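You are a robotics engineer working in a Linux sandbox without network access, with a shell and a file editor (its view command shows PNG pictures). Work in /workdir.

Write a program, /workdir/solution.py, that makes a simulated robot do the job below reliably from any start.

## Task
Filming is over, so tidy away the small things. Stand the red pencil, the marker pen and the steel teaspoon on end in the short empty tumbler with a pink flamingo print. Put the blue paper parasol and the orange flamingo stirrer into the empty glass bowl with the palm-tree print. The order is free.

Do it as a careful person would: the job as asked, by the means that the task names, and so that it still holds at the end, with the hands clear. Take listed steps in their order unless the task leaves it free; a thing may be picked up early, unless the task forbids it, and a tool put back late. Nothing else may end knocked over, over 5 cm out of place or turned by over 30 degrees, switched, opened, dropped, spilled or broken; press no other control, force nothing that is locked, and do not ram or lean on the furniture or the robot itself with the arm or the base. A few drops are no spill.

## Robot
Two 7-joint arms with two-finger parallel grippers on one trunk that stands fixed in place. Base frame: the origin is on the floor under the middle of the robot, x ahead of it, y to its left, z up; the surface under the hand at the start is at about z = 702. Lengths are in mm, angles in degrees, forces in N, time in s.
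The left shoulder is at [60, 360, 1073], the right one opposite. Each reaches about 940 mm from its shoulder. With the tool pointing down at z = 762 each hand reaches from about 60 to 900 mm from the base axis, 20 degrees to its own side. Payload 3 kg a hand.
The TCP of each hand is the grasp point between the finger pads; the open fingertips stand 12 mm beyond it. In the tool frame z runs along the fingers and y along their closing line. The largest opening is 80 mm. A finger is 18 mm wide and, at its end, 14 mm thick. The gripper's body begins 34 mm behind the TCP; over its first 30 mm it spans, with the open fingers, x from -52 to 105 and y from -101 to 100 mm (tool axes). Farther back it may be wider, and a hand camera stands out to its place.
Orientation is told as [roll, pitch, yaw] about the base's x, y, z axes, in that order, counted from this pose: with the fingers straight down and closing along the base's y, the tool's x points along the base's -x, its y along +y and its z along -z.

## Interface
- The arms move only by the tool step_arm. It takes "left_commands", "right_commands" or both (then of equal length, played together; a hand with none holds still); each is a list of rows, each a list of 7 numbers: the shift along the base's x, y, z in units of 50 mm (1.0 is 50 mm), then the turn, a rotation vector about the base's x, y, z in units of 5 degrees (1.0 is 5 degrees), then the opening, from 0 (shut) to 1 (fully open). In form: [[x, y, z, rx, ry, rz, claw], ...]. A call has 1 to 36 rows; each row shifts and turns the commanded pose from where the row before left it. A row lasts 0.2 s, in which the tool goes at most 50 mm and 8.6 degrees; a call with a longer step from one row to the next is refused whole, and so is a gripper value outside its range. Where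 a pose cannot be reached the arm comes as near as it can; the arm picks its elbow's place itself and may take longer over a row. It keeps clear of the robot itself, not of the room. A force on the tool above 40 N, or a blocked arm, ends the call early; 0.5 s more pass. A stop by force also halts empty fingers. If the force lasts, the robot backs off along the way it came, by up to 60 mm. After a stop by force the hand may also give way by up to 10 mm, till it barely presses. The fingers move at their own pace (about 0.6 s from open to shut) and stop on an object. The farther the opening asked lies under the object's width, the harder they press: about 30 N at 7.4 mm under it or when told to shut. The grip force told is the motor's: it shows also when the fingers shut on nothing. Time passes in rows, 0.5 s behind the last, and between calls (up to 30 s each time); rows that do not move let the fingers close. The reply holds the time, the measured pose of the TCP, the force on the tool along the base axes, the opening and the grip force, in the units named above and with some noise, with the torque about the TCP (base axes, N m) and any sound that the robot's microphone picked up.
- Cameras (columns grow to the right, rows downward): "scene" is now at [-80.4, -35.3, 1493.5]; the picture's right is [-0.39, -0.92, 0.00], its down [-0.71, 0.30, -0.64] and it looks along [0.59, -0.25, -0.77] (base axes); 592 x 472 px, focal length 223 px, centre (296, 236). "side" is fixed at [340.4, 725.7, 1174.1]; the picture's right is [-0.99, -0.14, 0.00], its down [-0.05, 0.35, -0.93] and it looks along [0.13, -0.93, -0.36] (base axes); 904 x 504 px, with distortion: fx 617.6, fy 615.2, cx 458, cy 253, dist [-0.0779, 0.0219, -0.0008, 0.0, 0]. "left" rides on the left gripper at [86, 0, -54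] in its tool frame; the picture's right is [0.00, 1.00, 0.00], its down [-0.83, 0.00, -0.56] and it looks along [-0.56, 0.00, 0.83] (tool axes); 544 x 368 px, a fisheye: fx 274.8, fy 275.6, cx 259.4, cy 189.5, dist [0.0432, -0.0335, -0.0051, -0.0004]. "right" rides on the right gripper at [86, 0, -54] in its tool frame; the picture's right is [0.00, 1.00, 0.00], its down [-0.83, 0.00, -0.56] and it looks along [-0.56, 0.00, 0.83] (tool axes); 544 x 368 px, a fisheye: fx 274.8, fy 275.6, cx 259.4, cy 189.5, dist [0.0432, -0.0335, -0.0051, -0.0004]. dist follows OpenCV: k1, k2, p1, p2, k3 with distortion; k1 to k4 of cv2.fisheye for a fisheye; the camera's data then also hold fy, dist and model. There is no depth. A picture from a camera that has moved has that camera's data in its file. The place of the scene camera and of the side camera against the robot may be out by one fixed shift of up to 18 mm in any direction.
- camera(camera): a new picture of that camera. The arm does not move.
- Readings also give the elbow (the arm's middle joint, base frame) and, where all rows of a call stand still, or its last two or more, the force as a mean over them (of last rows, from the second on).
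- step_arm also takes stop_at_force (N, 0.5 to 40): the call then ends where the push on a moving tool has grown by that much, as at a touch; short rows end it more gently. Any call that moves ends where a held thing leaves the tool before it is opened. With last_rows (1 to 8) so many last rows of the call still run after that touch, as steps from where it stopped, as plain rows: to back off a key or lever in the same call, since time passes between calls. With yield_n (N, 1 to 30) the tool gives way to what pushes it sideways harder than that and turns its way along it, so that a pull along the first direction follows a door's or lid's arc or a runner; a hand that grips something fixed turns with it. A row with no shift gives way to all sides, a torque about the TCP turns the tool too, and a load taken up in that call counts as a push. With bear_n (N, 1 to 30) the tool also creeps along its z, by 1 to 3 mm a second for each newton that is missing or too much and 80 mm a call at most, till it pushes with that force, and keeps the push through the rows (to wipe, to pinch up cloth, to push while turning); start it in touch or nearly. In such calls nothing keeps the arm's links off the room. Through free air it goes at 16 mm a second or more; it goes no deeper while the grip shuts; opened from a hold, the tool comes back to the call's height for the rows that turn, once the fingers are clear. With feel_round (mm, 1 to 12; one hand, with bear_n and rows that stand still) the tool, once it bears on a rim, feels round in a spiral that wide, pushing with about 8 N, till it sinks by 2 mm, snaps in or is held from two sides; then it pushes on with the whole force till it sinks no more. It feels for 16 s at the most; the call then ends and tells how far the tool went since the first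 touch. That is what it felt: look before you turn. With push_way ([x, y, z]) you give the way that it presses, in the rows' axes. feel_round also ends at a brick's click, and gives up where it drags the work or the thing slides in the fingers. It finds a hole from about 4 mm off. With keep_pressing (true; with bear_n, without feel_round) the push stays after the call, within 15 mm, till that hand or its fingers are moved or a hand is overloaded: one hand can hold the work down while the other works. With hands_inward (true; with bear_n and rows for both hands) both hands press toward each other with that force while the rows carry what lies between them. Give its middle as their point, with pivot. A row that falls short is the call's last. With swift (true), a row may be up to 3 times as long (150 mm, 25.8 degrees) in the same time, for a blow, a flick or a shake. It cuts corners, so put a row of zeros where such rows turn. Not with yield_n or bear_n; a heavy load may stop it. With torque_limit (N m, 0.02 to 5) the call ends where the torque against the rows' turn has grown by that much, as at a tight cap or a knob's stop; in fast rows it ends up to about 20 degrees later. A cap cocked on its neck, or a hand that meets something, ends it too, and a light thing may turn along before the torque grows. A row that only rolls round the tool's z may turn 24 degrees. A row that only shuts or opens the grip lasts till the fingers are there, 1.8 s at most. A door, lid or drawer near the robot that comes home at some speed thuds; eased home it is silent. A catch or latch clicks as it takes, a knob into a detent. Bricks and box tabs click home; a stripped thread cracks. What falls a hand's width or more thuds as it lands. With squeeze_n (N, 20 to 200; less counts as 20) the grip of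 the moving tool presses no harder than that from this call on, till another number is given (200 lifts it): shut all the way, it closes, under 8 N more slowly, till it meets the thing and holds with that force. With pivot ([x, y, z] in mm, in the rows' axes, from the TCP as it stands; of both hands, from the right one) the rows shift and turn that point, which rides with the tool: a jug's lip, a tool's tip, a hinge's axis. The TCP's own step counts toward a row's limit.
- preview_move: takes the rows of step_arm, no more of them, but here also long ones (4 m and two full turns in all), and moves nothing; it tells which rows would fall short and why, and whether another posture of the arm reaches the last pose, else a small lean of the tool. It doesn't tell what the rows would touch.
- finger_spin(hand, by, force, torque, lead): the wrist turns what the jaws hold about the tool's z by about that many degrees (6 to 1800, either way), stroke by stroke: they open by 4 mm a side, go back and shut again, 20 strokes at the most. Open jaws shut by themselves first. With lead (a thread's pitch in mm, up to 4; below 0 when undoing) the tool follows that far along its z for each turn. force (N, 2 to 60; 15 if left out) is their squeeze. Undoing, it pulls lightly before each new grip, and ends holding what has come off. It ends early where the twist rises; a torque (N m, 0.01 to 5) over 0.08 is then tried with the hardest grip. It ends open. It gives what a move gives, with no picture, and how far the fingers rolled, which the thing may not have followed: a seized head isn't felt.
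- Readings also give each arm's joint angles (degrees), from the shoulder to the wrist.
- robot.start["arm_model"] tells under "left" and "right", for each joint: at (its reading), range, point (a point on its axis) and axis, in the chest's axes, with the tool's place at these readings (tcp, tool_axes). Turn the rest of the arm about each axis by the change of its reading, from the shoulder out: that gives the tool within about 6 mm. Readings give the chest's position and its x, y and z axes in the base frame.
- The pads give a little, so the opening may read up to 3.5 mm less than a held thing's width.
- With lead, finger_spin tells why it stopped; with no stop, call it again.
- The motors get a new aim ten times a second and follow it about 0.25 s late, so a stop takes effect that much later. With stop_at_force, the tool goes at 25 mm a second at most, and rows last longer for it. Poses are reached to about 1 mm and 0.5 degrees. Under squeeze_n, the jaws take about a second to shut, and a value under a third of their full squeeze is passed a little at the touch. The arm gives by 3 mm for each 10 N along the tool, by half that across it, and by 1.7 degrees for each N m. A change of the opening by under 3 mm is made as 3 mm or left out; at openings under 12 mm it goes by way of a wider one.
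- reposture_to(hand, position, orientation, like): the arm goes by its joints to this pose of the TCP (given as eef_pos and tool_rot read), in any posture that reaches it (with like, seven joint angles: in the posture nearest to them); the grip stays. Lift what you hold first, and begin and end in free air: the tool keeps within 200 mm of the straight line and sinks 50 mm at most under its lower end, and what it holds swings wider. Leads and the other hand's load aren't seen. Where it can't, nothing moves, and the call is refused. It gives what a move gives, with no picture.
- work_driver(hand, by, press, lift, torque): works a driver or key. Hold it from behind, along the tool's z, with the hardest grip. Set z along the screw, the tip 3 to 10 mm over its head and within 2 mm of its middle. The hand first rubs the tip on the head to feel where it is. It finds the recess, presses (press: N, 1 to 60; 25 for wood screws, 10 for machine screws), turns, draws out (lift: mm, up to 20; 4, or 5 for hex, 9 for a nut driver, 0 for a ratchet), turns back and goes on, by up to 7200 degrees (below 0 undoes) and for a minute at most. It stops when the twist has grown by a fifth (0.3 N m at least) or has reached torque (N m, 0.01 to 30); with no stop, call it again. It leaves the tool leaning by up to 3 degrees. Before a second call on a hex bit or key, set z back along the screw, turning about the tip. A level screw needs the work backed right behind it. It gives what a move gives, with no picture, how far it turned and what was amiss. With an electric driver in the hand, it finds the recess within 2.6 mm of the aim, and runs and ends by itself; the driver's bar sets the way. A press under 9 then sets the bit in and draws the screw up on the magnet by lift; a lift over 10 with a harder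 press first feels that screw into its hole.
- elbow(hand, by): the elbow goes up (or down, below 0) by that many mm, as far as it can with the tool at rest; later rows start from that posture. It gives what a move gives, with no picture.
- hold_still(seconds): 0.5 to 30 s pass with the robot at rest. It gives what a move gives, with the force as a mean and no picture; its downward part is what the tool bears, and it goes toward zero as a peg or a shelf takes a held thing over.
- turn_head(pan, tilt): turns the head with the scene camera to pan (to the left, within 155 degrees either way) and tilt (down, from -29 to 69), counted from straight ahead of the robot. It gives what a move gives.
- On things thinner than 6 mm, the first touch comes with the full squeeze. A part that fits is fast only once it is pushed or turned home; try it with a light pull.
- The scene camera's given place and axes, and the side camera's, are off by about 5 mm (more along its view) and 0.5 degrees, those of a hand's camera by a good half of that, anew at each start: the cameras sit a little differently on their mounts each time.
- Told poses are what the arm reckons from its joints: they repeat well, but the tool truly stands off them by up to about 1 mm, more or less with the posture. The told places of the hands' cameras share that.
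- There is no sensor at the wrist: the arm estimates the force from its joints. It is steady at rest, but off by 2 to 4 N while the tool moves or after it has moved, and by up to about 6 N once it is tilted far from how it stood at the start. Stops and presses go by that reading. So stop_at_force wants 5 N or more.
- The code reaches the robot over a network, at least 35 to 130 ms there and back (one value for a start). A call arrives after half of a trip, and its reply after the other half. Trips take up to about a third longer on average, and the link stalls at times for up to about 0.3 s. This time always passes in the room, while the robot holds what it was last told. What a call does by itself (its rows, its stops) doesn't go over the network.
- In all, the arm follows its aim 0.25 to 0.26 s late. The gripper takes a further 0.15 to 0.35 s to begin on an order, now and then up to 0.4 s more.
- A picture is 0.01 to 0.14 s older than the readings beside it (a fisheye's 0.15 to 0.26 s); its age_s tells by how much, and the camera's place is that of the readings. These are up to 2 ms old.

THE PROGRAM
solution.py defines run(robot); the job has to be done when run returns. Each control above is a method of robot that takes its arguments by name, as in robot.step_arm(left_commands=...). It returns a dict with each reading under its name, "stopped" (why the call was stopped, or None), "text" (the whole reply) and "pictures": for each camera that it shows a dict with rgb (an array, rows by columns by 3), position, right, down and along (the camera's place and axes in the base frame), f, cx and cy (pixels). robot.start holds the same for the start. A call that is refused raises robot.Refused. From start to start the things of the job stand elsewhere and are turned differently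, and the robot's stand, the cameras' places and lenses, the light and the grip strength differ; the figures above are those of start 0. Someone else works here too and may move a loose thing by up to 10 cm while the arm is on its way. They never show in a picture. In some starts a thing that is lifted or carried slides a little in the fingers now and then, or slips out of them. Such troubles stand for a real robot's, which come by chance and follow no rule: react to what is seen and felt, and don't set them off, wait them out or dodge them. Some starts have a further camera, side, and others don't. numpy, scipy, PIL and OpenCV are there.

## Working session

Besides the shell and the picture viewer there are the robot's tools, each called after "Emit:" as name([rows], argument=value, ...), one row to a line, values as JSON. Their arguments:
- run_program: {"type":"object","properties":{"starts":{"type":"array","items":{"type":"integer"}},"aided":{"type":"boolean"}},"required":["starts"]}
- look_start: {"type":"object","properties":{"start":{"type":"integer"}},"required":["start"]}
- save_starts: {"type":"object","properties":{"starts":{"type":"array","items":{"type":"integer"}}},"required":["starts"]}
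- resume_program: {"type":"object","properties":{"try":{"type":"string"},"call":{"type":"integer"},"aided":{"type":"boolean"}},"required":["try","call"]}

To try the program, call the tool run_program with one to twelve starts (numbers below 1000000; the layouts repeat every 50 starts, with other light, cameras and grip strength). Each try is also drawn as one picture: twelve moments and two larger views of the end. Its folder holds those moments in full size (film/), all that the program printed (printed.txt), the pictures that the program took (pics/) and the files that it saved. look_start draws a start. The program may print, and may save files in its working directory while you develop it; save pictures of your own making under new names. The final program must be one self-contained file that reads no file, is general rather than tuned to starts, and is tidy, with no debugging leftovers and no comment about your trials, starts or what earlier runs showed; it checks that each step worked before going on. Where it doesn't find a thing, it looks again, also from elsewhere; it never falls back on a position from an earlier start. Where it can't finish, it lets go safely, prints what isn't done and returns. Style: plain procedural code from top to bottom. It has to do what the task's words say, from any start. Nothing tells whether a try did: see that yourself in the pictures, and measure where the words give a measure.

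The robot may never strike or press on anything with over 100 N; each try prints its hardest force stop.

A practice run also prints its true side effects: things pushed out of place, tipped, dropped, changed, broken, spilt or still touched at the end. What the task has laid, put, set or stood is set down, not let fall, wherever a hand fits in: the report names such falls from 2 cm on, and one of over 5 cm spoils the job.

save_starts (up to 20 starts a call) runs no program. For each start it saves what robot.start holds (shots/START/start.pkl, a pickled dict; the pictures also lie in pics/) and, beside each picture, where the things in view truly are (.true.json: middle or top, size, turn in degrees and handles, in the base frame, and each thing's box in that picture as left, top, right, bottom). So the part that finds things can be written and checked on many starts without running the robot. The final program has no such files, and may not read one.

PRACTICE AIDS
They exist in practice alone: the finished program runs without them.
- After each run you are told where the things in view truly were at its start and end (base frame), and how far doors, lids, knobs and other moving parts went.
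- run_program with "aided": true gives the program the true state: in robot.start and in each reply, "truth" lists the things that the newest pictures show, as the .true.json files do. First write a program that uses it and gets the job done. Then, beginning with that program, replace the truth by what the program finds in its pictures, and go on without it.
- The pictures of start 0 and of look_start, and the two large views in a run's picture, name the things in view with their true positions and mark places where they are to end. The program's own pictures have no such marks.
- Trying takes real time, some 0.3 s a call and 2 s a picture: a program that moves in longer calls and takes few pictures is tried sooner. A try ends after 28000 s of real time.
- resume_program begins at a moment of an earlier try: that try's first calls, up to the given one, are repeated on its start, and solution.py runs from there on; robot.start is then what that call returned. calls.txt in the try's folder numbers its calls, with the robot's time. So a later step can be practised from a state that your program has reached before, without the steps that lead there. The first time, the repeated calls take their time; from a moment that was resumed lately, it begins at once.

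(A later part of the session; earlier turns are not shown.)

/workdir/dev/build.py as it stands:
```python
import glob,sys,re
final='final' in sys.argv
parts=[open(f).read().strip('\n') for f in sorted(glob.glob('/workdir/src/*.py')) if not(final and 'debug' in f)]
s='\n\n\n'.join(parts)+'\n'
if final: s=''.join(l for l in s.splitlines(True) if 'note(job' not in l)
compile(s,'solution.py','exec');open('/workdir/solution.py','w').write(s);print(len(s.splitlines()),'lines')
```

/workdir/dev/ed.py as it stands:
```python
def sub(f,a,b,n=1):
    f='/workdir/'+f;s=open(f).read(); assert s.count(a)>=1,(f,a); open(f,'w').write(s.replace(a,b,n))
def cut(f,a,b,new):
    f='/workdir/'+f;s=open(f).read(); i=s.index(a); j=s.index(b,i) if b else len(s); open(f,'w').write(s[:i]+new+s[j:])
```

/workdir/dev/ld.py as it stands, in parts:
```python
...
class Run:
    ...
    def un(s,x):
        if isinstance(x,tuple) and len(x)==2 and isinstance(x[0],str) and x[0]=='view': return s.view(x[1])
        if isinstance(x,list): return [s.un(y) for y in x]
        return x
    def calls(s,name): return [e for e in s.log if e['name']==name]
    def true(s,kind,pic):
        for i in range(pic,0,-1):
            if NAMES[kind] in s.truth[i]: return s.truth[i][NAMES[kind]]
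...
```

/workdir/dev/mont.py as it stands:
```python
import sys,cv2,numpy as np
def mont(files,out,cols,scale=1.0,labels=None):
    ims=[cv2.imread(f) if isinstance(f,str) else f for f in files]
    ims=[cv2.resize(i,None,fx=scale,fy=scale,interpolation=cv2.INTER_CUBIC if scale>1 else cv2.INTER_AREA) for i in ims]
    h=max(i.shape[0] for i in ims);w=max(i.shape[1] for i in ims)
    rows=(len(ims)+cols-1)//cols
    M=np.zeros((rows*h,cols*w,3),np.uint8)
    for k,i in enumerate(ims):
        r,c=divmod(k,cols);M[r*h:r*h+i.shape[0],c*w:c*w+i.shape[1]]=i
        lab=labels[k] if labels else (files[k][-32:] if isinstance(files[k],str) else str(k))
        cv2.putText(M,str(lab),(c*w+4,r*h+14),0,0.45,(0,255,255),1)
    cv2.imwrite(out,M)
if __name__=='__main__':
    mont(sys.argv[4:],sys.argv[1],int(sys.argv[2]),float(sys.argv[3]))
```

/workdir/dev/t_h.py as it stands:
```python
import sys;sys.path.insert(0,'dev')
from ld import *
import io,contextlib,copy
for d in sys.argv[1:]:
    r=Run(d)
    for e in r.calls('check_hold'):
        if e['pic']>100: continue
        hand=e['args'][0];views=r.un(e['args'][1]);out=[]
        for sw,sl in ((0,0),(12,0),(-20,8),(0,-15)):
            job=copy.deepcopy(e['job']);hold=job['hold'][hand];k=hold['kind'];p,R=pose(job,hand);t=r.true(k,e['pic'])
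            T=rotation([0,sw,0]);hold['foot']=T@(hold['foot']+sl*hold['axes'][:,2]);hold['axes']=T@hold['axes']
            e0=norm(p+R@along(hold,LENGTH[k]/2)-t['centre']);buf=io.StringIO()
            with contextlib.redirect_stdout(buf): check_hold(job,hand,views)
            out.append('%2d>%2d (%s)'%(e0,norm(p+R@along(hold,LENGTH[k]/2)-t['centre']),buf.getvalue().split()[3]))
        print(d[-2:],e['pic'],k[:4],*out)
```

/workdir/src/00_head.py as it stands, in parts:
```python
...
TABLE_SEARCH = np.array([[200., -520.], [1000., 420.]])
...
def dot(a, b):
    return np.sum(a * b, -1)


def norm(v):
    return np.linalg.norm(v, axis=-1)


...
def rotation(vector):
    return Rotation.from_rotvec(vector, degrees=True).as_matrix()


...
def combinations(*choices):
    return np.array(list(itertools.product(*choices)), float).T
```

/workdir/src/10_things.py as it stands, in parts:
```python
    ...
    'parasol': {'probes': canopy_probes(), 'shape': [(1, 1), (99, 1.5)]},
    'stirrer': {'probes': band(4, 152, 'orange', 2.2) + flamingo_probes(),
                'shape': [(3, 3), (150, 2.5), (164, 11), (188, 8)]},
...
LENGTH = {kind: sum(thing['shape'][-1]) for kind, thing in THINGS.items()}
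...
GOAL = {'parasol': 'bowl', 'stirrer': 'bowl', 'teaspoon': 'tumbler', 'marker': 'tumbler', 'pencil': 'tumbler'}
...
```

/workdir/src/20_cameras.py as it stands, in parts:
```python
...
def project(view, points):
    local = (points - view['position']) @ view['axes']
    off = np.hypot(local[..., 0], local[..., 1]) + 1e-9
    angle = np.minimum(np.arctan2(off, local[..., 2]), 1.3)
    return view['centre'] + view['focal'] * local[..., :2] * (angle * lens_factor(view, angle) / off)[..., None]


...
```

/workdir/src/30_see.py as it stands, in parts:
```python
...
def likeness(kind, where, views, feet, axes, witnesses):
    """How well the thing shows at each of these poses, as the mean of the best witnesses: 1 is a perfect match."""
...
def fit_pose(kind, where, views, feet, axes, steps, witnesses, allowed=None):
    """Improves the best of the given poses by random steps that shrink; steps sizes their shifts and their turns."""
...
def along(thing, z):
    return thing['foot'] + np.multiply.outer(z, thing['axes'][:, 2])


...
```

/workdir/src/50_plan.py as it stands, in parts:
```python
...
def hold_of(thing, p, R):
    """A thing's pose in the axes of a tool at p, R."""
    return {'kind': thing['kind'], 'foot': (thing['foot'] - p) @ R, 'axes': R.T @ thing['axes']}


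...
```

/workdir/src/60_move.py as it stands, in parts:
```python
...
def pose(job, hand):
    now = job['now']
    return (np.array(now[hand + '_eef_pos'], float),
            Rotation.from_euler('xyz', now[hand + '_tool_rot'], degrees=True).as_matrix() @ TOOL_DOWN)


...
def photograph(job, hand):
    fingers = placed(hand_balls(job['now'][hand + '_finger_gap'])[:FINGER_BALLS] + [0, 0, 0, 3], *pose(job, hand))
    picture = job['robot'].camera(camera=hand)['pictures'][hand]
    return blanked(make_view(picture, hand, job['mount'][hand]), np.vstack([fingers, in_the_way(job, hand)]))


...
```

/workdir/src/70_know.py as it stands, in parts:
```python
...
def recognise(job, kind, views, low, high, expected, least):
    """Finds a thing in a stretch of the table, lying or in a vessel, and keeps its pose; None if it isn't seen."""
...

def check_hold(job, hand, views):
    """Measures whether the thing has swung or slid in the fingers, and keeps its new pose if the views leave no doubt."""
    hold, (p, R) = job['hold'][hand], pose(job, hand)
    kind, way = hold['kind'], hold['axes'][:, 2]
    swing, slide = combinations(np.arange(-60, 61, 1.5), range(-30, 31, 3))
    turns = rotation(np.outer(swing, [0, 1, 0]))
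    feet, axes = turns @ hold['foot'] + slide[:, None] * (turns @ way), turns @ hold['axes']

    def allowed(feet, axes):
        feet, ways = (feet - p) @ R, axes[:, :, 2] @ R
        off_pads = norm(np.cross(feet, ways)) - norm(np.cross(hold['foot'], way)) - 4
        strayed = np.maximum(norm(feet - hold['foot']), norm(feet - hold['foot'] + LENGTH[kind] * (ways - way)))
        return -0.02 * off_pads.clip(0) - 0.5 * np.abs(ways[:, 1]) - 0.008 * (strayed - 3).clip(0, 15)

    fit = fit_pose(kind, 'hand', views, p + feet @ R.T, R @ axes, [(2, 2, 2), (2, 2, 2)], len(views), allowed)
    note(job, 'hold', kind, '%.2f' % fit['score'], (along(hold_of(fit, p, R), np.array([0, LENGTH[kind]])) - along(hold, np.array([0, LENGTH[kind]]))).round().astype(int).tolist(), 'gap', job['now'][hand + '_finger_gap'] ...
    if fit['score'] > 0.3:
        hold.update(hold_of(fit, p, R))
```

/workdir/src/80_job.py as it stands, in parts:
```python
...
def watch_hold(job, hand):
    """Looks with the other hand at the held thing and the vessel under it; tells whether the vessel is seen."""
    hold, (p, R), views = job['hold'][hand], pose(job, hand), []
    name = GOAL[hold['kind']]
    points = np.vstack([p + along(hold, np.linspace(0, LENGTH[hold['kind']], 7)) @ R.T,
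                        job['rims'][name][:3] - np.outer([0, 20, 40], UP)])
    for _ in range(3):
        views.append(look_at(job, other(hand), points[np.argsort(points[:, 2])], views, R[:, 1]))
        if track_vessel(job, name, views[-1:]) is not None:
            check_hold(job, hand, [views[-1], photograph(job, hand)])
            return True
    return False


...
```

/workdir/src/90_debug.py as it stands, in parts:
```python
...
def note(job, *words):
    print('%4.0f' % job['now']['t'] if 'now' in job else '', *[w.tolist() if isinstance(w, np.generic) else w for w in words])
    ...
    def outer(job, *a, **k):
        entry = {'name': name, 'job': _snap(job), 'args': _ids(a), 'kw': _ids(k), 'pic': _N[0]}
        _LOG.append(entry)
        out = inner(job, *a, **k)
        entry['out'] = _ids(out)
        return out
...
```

```bash
cd /workdir && ls runs | tail -8; python3 - <<'E'
import sys;sys.path.insert(0,'dev')
from ed import *
cut('src/70_know.py','def check_hold',None,'''def check_hold(job, hand, views):
    """Measures whether the thing has swung or slid in the fingers, and keeps its new pose if the views leave no doubt."""
    hold, (p, R) = job['hold'][hand], pose(job, hand)
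    kind, way = hold['kind'], hold['axes'][:, 2]
    swing, slide = combinations(np.arange(-45, 46, 1.5), range(-27, 28, 3))
    turns = rotation(np.outer(swing, [0, 1, 0]))
    feet, axes = turns @ hold['foot'] + slide[:, None] * (turns @ way), turns @ hold['axes']

    def allowed(feet, axes):
        feet, ways = (feet - p) @ R, axes[:, :, 2] @ R
        off_pads = norm(np.cross(feet, ways) - np.cross(hold['foot'], way))
        slid = np.abs(dot(feet, ways) - hold['foot'] @ way)
        strayed = np.maximum(norm(feet - hold['foot']), norm(feet - hold['foot'] + LENGTH[kind] * (ways - way)))
        return (-0.02 * (off_pads - 4).clip(0) - 0.02 * (slid - 27).clip(0) - 0.5 * np.abs(ways[:, 1])
                - 0.008 * (strayed - 3).clip(0, 15))

    fit = fit_pose(kind, 'hand', views, p + feet @ R.T, R @ axes, [(2, 2, 2), (2, 2, 2)], len(views), allowed)
    seen = hold_of(fit, p, R)
    ends = np.array([0, LENGTH[kind]])
    change = norm(along(seen, ends) - along(hold, ends)).max()
    note(job, 'hold', kind, '%.2f' % fit['score'], (along(seen, ends) - along(hold, ends)).round().astype(int).tolist(), 'gap', job['now'][hand + '_finger_gap'])
    if fit['score'] > (0.3 if change < 12 else 0.45):
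        hold.update(seen)
''')
E
time python3 dev/t_h.py 010_start0 010_start2
```

```text
008_start28
008_start7
008_start9
009_start1
010_start0
010_start2
010_start4
010_start5
t0 18 para  1> 2 (0.75) 12> 8 (0.60) 18> 2 (0.63) 14> 2 (0.64)
t0 27 stir  8> 8 (0.38)  6> 6 (0.38) 32>30 (0.47) 15>15 (0.38)
t0 34 teas  1> 1 (0.38)  9> 9 (0.38) 16>16 (0.26) 13>13 (0.38)
t0 41 mark  2> 2 (0.61) 10> 3 (0.49) 19> 1 (0.50) 14> 6 (0.57)
t0 52 penc  3> 2 (0.52) 13>13 (0.40) 18>18 (0.40) 11> 4 (0.47)
t2 18 para  2> 1 (0.65) 13> 4 (0.56) 20> 1 (0.53) 13> 3 (0.57)
t2 33 stir  1> 1 (0.35) 12>12 (0.35) 25>26 (0.41) 14>16 (0.38)
t2 54 teas  1> 3 (0.59) 13> 3 (0.51) 23>23 (0.43) 13>11 (0.49)
t2 64 mark  2> 3 (0.46) 10>10 (0.38) 19>19 (0.38) 13>13 (0.49)
t2 75 penc  4> 3 (0.90) 12> 3 (0.78) 24> 3 (0.78) 10> 8 (0.84)
real	0m10.827s
user	0m9.845s
sys	0m0.495s
```

```bash
cd /workdir && cat dev/t_x.py | head -30; cat > dev/t_h2.py <<'E'
import sys;sys.path.insert(0,'dev')
from ld import *
ims=[]
for d,pics in (('010_start0',(27,34)),('010_start2',(33,64))):
    r=Run(d)
    for e in r.calls('check_hold'):
        if e['pic'] not in pics: continue
        hand=e['args'][0];views=r.un(e['args'][1]);job=e['job'];hold=job['hold'][hand];k=hold['kind'];p,R=pose(job,hand)
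        foot=p+R@hold['foot'];ax=R@hold['axes']
        print(d,e['pic'],k,[likeness(k,'hand',[v],foot[None],ax[None],1).round(2) for v in views])
        for v in views:
            im=v['rgb'].copy();im=cv2.resize(im,None,fx=1.4,fy=1.4)
            for q in project(v,foot+np.outer(np.linspace(0,LENGTH[k],8),ax[:,2])): cv2.circle(im,tuple(int(x) for x in q*1.4),2,(0,255,0),-1)
            ims.append(im)
Image=__import__('PIL.Image').Image
Image.fromarray(np.vstack([np.hstack(ims[i:i+2]) for i in range(0,len(ims),2)])).save('view/a.png')
E
python3 dev/t_h2.py
```

```text
import sys;sys.path.insert(0,'dev')
from ld import *
def crop(v,pt,size=60,z=3,maps=(),line=None):
    c=project(v,np.asarray(pt,float));o=[]
    for m in ('rgb',)+tuple(maps):
        im=v['rgb'][:,:,::-1] if m=='rgb' else np.dstack([np.nan_to_num(v['maps'][m],nan=.3)*255]*3).astype(np.uint8)
        M=np.array([[z,0,z*(size-c[0])],[0,z,z*(size-c[1])]]);im=cv2.warpAffine(im,M,(2*size*z,2*size*z),flags=cv2.INTER_CUBIC)
        if line is not None and m!='rgb':
            for q in project(v,line): cv2.circle(im,tuple(int(x) for x in (q-c+size)*z),2,(0,0,255),-1)
        o.append(im)
    return np.vstack(o)
if __name__=='__main__':
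  row=[]
  for n,views,z,T,s in surveys([9]):
    t=T['teaspoon'];d=-direction(t['yaw']);foot=np.r_[t['centre'][:2],709]-70*d;ax=frame(d,np.cross(UP,d));print(t['centre'],t['yaw'])
    for v in best_views(views,foot+np.outer([0,70,140],d),3):
        print(fit_lying('teaspoon',[v],foot,ax,1)['score'],nearness(v,foot)*1e6);row.append(crop(v,foot+70*d,50,2,['steel']))
  for d,pic in (('010_start0',44),('010_start2',56),('010_start4',93)):
    r=Run(d)
    for e in r.calls('recognise'):
        if e['pic']==pic and e['args'][0]=='teaspoon':
            views=r.un(e['args'][1]);rim=e['job']['rims']['tumbler'];f=find_leaning('teaspoon',views,702,rim)
            for v in views: row.append(crop(v,rim[:3]-10*UP,50,2,['steel'],along(f,np.arange(0,141,20))))
  cv2.imwrite('view/a.png',np.hstack(row))
010_start0 27 stirrer [array([0.]), array([0.66])]
010_start0 34 teaspoon [array([0.24]), array([0.13])]
010_start2 33 stirrer [array([0.09]), array([0.47])]
010_start2 64 marker [array([0.47]), array([0.16])]
```

View /workdir/view/a.png

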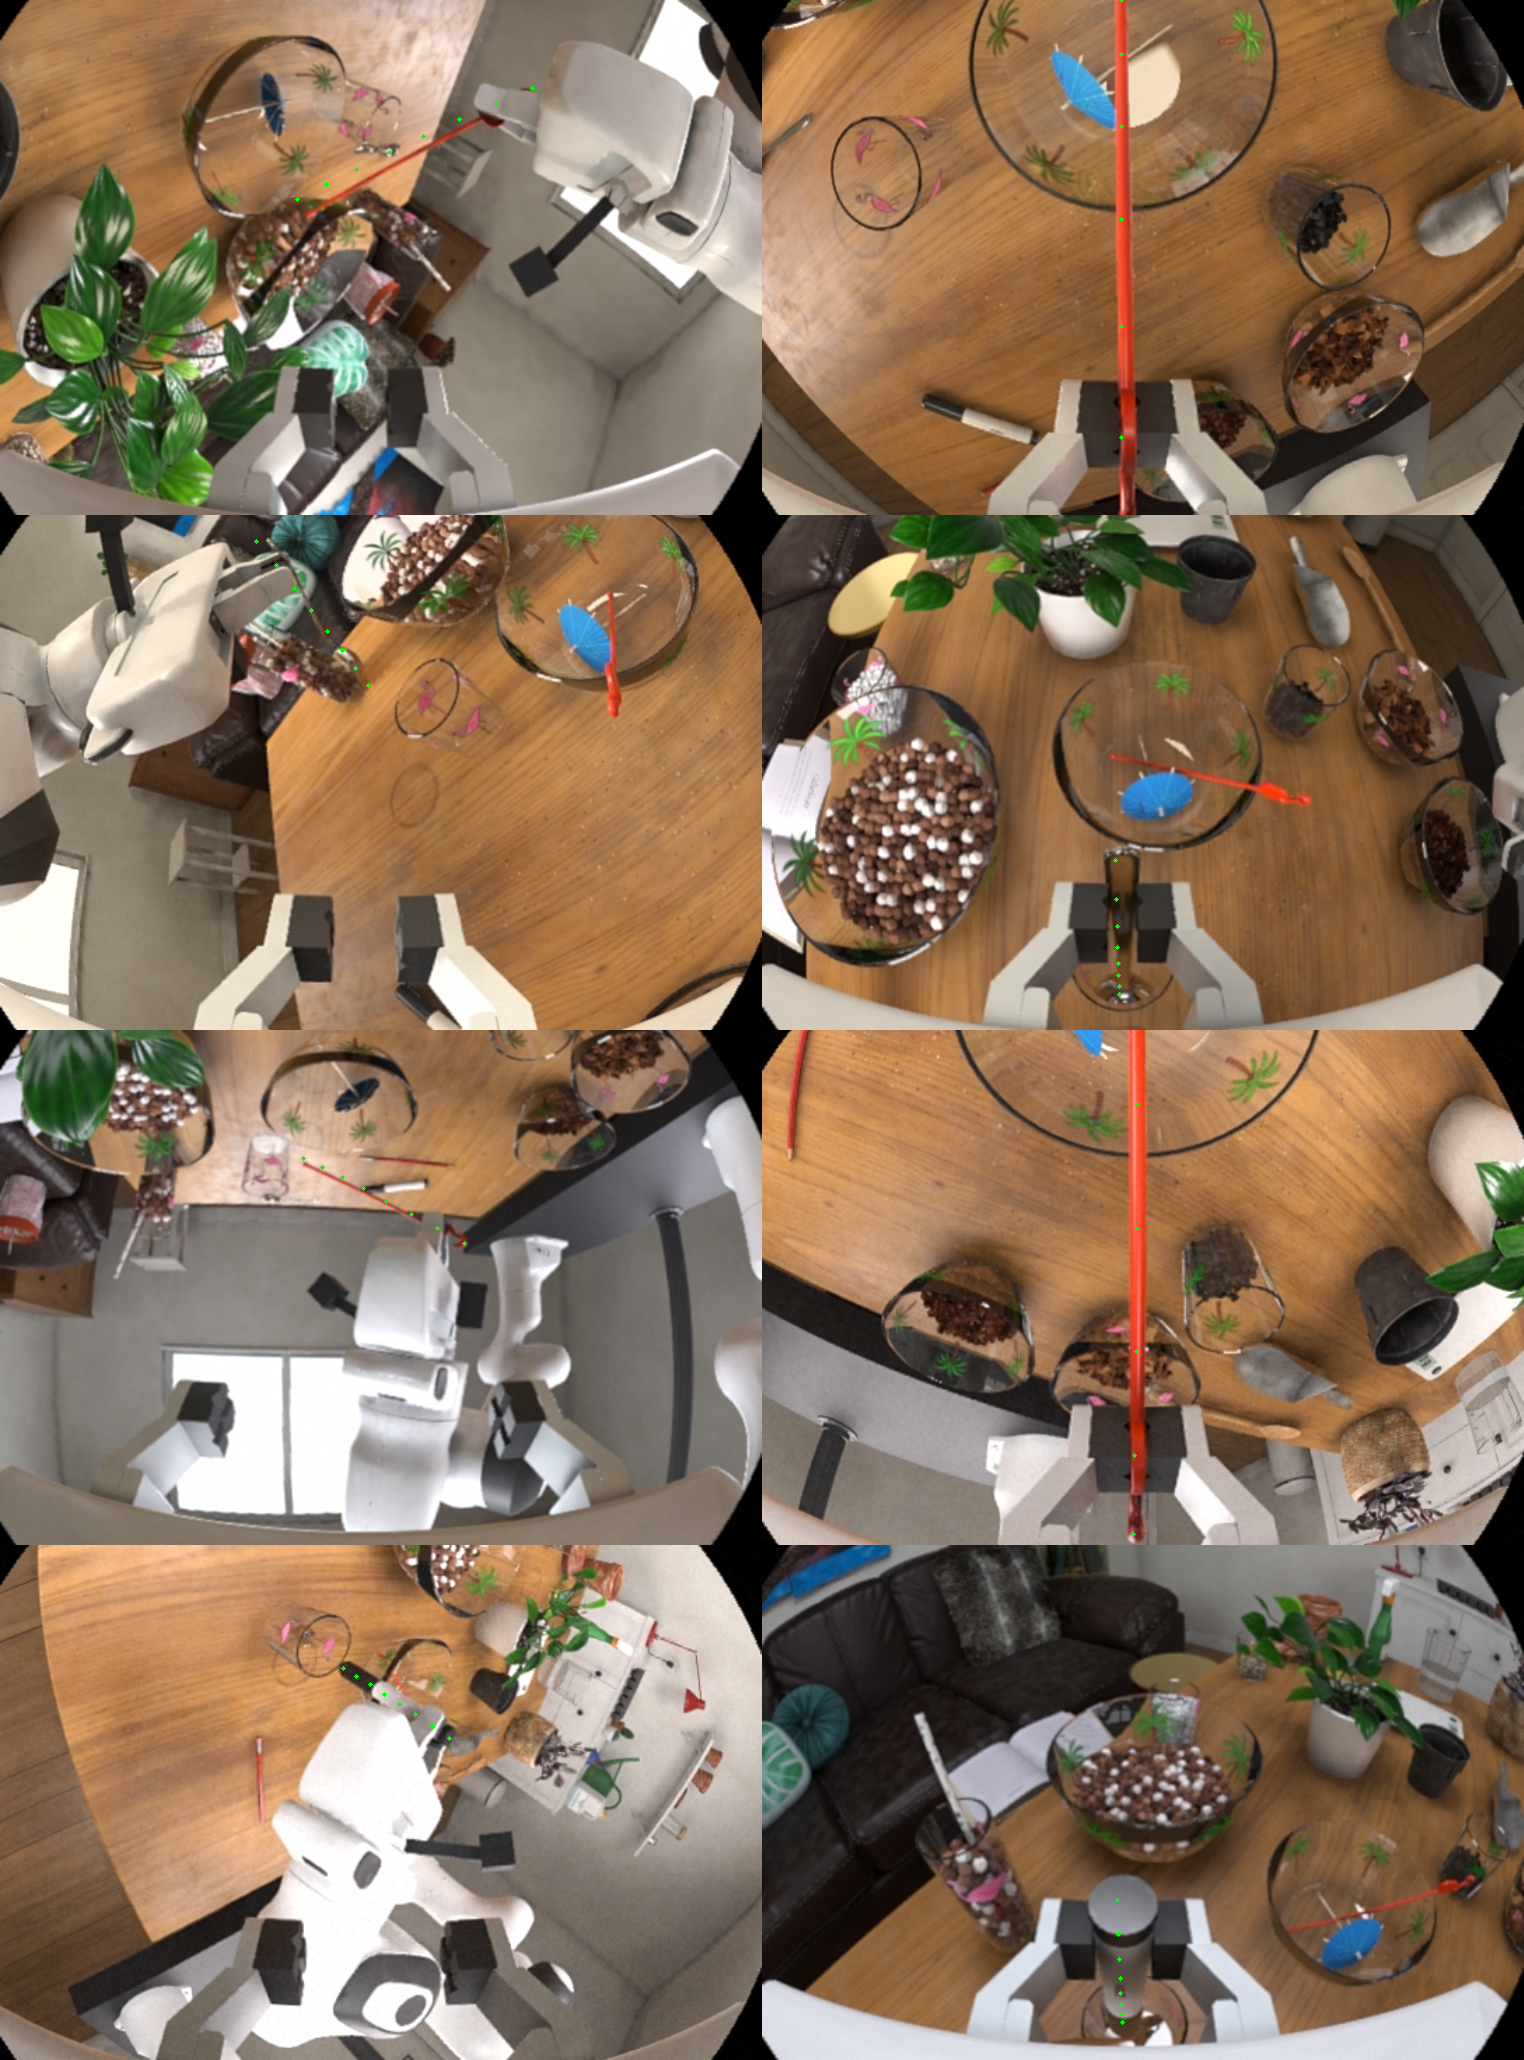

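```bash
cd /workdir && python3 - <<'E'
import sys;sys.path.insert(0,'dev')
from ed import *
cut('src/70_know.py','def check_hold',None,'''def check_hold(job, hand, from_aside, own):
    """Measures whether the thing has swung or slid in the fingers, and keeps its new pose if the views leave no doubt."""
    hold, (p, R) = job['hold'][hand], pose(job, hand)
    kind, way = hold['kind'], hold['axes'][:, 2]
    swing, slide, aside = combinations(np.arange(-45, 46, 1.5), range(-24, 25, 4), range(-9, 10, 3))
    turns = rotation(np.outer(swing, [0, 1, 0]))
    feet = hold['foot'] + np.outer(slide, way) + np.outer(aside, np.cross(way, [0, 1, 0]))
    feet, axes = np.einsum('nij,nj->ni', turns, feet), turns @ hold['axes']

    def allowed(feet, axes):
        feet, ways = (feet - p) @ R, axes[:, :, 2] @ R
        off_pads = norm(np.cross(feet, ways) - np.cross(hold['foot'], way))
        slid = np.abs(dot(feet, ways) - hold['foot'] @ way)
        strayed = np.maximum(norm(feet - hold['foot']), norm(feet - hold['foot'] + LENGTH[kind] * (ways - way)))
        return (-0.02 * (off_pads - 9).clip(0) - 0.02 * (slid - 25).clip(0) - 0.5 * np.abs(ways[:, 1])
                - 0.005 * (strayed - 3).clip(0, 24))

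    fit = fit_pose(kind, 'hand', [from_aside, from_aside, own], p + feet @ R.T, R @ axes, [(2, 2, 2)] * 2, 3, allowed)
    seen = hold_of(fit, p, R)
    ends = np.array([0, LENGTH[kind]])
    change = norm(along(seen, ends) - along(hold, ends)).max()
    note(job, 'hold', kind, '%.2f' % fit['score'], (along(seen, ends) - along(hold, ends)).round().astype(int).tolist(), 'gap', job['now'][hand + '_finger_gap'])
    if fit['score'] > (0.3 if change < 12 else 0.42):
        hold.update(seen)
''')
sub('src/80_job.py',"check_hold(job, hand, [views[-1], photograph(job, hand)])","check_hold(job, hand, views[-1], photograph(job, hand))")
sub('dev/t_h.py',"views=r.un(e['args'][1])","views=r.un(list(e['args'][1:]));views=views[0] if len(views)==1 else views")
sub('dev/t_h.py',"check_hold(job,hand,views)","check_hold(job,hand,*views)")
E
time python3 dev/t_h.py 010_start0 010_start2 010_start4 010_start5
```

```text
t0 18 para  1> 2 (0.73) 12> 4 (0.64) 18> 2 (0.61) 14> 2 (0.67)
t0 27 stir  8> 8 (0.42)  6> 6 (0.39) 32>32 (0.35) 15>20 (0.43)
t0 34 teas  1> 4 (0.36)  9> 9 (0.33) 16>22 (0.31) 13>13 (0.32)
t0 41 mark  2> 3 (0.62) 10> 3 (0.53) 19> 3 (0.52) 14> 6 (0.61)
t0 52 penc  3> 2 (0.66) 13> 2 (0.54) 18> 2 (0.54) 11> 4 (0.63)
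t2 18 para  2> 3 (0.61) 13> 4 (0.53) 20> 4 (0.53) 13> 4 (0.58)
t2 33 stir  1> 1 (0.28) 12>12 (0.20) 25>25 (0.29) 14>14 (0.28)
t2 54 teas  1> 4 (0.57) 13> 4 (0.47) 23> 4 (0.46) 13> 4 (0.51)
t2 64 mark  2> 4 (0.52) 10> 3 (0.44) 19> 4 (0.42) 13> 5 (0.50)
t2 75 penc  4> 3 (0.92) 12> 3 (0.80) 24> 3 (0.80) 10> 3 (0.87)
t4 18 para  2> 1 (0.56)  9> 8 (0.52) 22> 0 (0.45) 14> 1 (0.51)
t4 61 teas  3> 6 (0.53) 11>10 (0.48) 20> 5 (0.42) 12> 4 (0.48)
t4 68 mark  1> 4 (0.45) 10> 4 (0.34) 19>19 (0.33) 16> 8 (0.40)
t4 90 penc  6> 1 (0.61)  6> 2 (0.61) 24> 0 (0.54) 15> 5 (0.59)
t5 18 para  2> 2 (0.44)  9> 7 (0.38) 21>21 (0.28) 14>14 (0.39)
t5 27 stir 19>19 (0.05) 32>32 (0.07) 11>11 (0.03) 26>26 (0.09)
t5 29 stir 20>20 (0.06) 34>34 (0.07) 10>10 (0.03) 27>27 (0.10)
t5 31 stir 21>21 (0.05) 34>34 (0.06) 10>10 (0.03) 28>28 (0.08)
t5 33 stir 23>23 (0.07) 36>36 (0.07) 10>10 (0.04) 29>29 (0.09)
t5 35 stir 23>23 (0.06) 37>37 (0.06) 10>10 (0.05) 30>30 (0.10)
t5 37 stir 24>24 (0.07) 37>37 (0.07)  9> 9 (0.05) 30>30 (0.10)
t5 39 stir 26>26 (0.07) 39>39 (0.07) 10>10 (0.04) 32>32 (0.12)
t5 47 teas  1> 3 (0.41)  8> 8 (0.33) 16>16 (0.31) 15> 5 (0.36)
t5 54 mark  2> 6 (0.66) 12> 6 (0.57) 17> 7 (0.56) 15> 6 (0.60)
t5 56 mark  6> 6 (0.65) 11> 6 (0.57) 24> 6 (0.53) 10> 6 (0.59)
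t5 58 mark  6> 4 (0.62)  9> 4 (0.52) 25> 6 (0.52) 11> 7 (0.58)
real	0m46.393s
user	0m45.326s
sys	0m1.237s
```

```bash
cd /workdir && cat > dev/t_h3.py <<'E'
import sys;sys.path.insert(0,'dev')
from ld import *
ims=[]
for d,pics in (('010_start0',(27,)),('010_start2',(33,))):
    r=Run(d)
    for e in r.calls('check_hold'):
        if e['pic'] not in pics: continue
        hand=e['args'][0];views=r.un(e['args'][1]);job=e['job'];hold=job['hold'][hand];k=hold['kind'];p,R=pose(job,hand)
        foot=p+R@hold['foot'];ax=R@hold['axes'];t=r.true(k,e['pic']);print(t, foot+98*ax[:,2])
        v=views[0];print(norm(v['position']-foot))
        row=[v['rgb']]+[np.dstack([np.nan_to_num(v['maps'][m],nan=.3)*255]*3).astype(np.uint8) for m in('orange','red')]
        c=project(v,foot+98*ax[:,2]).astype(int)
        ims.append(np.hstack([cv2.resize(np.pad(im,((100,100),(100,100),(0,0)))[c[1]+20:c[1]+180,c[0]:c[0]+200],None,fx=2.5,fy=2.5) for im in row]))
cv2.imwrite('view/a.png',np.vstack(ims)[:,:,::-1])
E
python3 dev/t_h3.py
```

```text
{'name': 'flamingo stirrer', 'centre': [594.0, -307.0, 894.0], 'size': [21.0, 6.0, 196.0], 'yaw': 147.0, 'tilt': 58, 'foot_top_z': [834.0, 955.0]} [ 587.83 -304.85  888.2 ]
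314.0862096401121
{'name': 'flamingo stirrer', 'centre': [575.0, -202.0, 889.0], 'size': [21.0, 6.0, 196.0], 'yaw': -152.0, 'tilt': 56, 'foot_top_z': [826.0, 953.0]} [ 573.82 -202.89  888.39]
424.9083953803916
```

View /workdir/view/a.png

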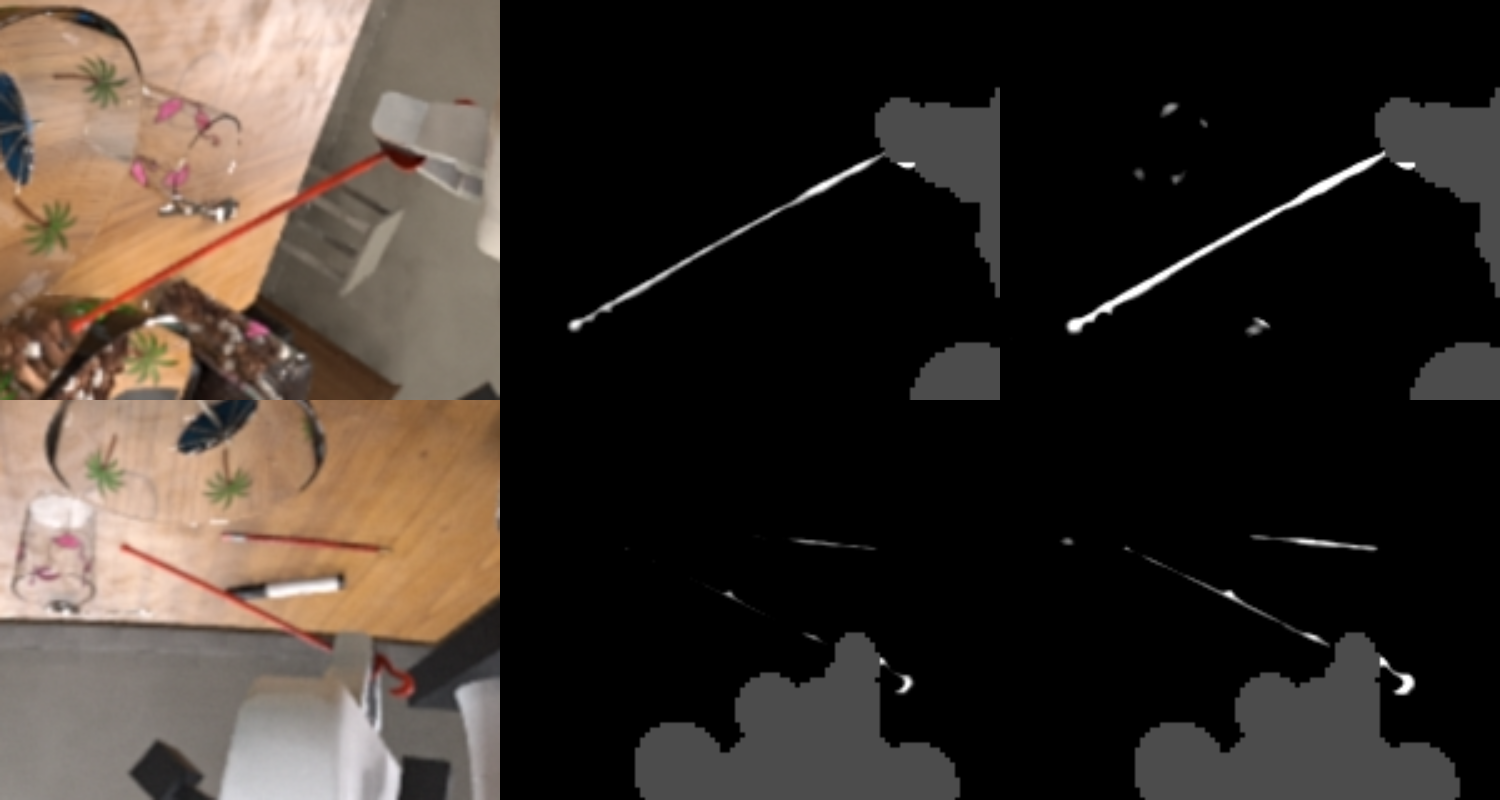

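```bash
cd /workdir && cat dev/t_r.py; python3 dev/t_r.py 2>&1 | grep -i stir | head -20; sed -i "s/band(4, 152, 'orange', 2.2)/band(4, 152, 'red', 2.2)/" src/10_things.py; python3 dev/t_h.py 010_start0 010_start2 | grep stir
```

```text
import sys;sys.path.insert(0,'dev')
from ld import *
base=THINGS['teaspoon']['probes']
for d in sys.argv[1:]:
    r=Run(d)
    for e in r.calls('recognise'):
        k,views,lo,hi=r.un(e['args'])[:4];job=e['job']
        if k not in('teaspoon',) or len(views)>5 or e['pic']>100: continue
        rim=job['rims']['tumbler']
        if np.any(rim[:2]<lo) or np.any(rim[:2]>hi): continue
        t=r.true(k,e['pic']);out=[]
        balls=[np.c_[rim[:3]+(rim[3]-1)*direction(np.arange(0,360,3.)),np.full(120,1.5)]]
        for o in ('marker','pencil'):
            if norm(np.array(r.true(o,e['pic'])['centre'])-rim[:3])<50:
                f=find_leaning(o,views,702,rim);balls.append(placed(thing_balls(o)+[0,0,0,1],f['foot'],f['axes']))
        vs=[blanked(v,np.vstack(balls)) for v in views]
        for name in ('steel','odd','mix'):
            for v in vs: v['maps']['mix']=(v['maps']['steel']+v['maps']['odd'])/2
            THINGS['teaspoon']['probes']=[(*p[:5],name if p[5]=='steel' else p[5]) for p in base]
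            f=find_leaning(k,vs,job['table'],rim);out.append('%.2f e%3d|'%(f['score'],norm(along(f,LENGTH[k]/2)-t['centre'])))
        print(d[-2:],e['pic'],len(views),len(balls),*out,'true',t['tilt'])
t0 27 stir  8> 2 (0.66)  6> 2 (0.63) 32> 2 (0.60) 15> 2 (0.63)
t2 33 stir  1> 0 (0.37) 12>12 (0.26) 25>29 (0.33) 14>11 (0.34)
```

```bash
cd /workdir && cat > dev/t_rec.py <<'E'
import sys;sys.path.insert(0,'dev')
from ld import *
import io,contextlib,copy
kind=sys.argv[1]
for d in sys.argv[2:]:
    r=Run(d)
    for e in r.calls('recognise'):
        a=r.un(list(e['args']));job=copy.deepcopy(e['job'])
        if a[0]!=kind or e['pic']>60: continue
        job.setdefault('area',TABLE_SEARCH);job.setdefault('ruled_out',{k:[] for k in GOAL})
        if len(a)<6: a=a[:4]+['glass',0.5]
        buf=io.StringIO()
        with contextlib.redirect_stdout(buf): f=recognise(job,*a)
        t=r.true(kind,e['pic'])
        print(d[-2:],e['pic'],len(a[1]),buf.getvalue().strip()[:70],'err',f and norm(along(f,LENGTH[kind]/2)-t['centre']).round(1))
E
python3 dev/t_rec.py stirrer 010_start0 010_start2 010_start4 010_start5; python3 dev/build.py
```

```text
t0 12 10 58 rec stirrer gla 0.62 tab 0.03 [892. -22. 811.] [-0.04  0.27  0.96] err 5.2
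t0 24 3 193 rec stirrer gla 0.74 tab 0.08 [889. -21. 811.] [-0.07  0.25  0.96] err 4.9
t0 30 2 249 rec stirrer bow 0.66 tab 0.34 [ 580. -302.  767.] [-0.73  0.41  0. err 17.0
t2 12 10 59 rec stirrer gla 0.77 tab 0.00 [889.  30. 810.] [0.03 0.27 0.96] err 2.5
t2 24 3 188 rec stirrer gla 0.80 tab 0.26 [886.  28. 811.] [0.01 0.28 0.96] err 1.7
t2 27 2 219 rec stirrer gla 0.89 tab 0.21 [884.  19. 811.] [0.08 0.26 0.96] err 2.1
t2 30 3 237 rec stirrer gla 0.81 tab 0.28 [885.  19. 810.] [0.08 0.25 0.96] err 1.4
t2 36 2 289 rec stirrer bow 0.81 tab 0.33 [ 575. -201.  761.] [-0.76 -0.44  0. err 2.7
t4 12 10 60 rec stirrer gla 0.50 tab 0.00 [892.  27. 806.] [-0.01  0.29  0.96] err 4.6
t4 24 3 179 rec stirrer gla 0.57 tab 0.18 [884.  27. 809.] [0.02 0.24 0.97] err 1.3
t4 27 2 203 rec stirrer gla 0.68 tab 0.35 [882.  10. 810.] [0.17 0.15 0.97] err 2.4
t4 29 2 211 rec stirrer gla 0.54 tab 0.27 [883.  11. 809.] [0.15 0.16 0.98] err 2.4
t4 32 3 236 rec stirrer gla 0.57 tab 0.10 [884.  10. 809.] [0.15 0.16 0.98] err 3.9
t4 35 2 272 rec stirrer gla 0.70 tab 0.33 [880.  32. 805.] [ 0.23 -0.04  0.97] err 22.8
t4 37 2 291 rec stirrer gla 0.64 tab 0.21 [901.  18. 807.] [-0.05  0.08  1.  ] err 20.4
t4 39 2 298 rec stirrer gla 0.52 tab 0.18 [901.  15. 807.] [-0.03  0.1   0.99] err 19.7
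t4 41 2 306 rec stirrer gla 0.70 tab 0.22 [900.  18. 808.] [-0.06  0.07  1.  ] err 21.1
t5 12 10 61 rec stirrer gla 0.60 tab 0.00 [894.  31. 813.] [-0.06  0.26  0.97] err 7.8
t5 24 3 187 rec stirrer gla 0.51 tab 0.22 [886.  28. 808.] [0.03 0.27 0.96] err 1.3
t5 41 2 315 rec stirrer tum 0.15 tab 0.19 [409. 125. 705.] [0.06 1.   0.  ] err None
t5 42 3 321 rec stirrer tum 0.04 tab 0.19 [409. 125. 705.] [0.06 1.   0.  ] err None
t5 43 4 330 rec stirrer tum 0.04 bow 0.00 tab 0.19 [414. 208. 705.] [0.06 1.   err None
1425 lines
```

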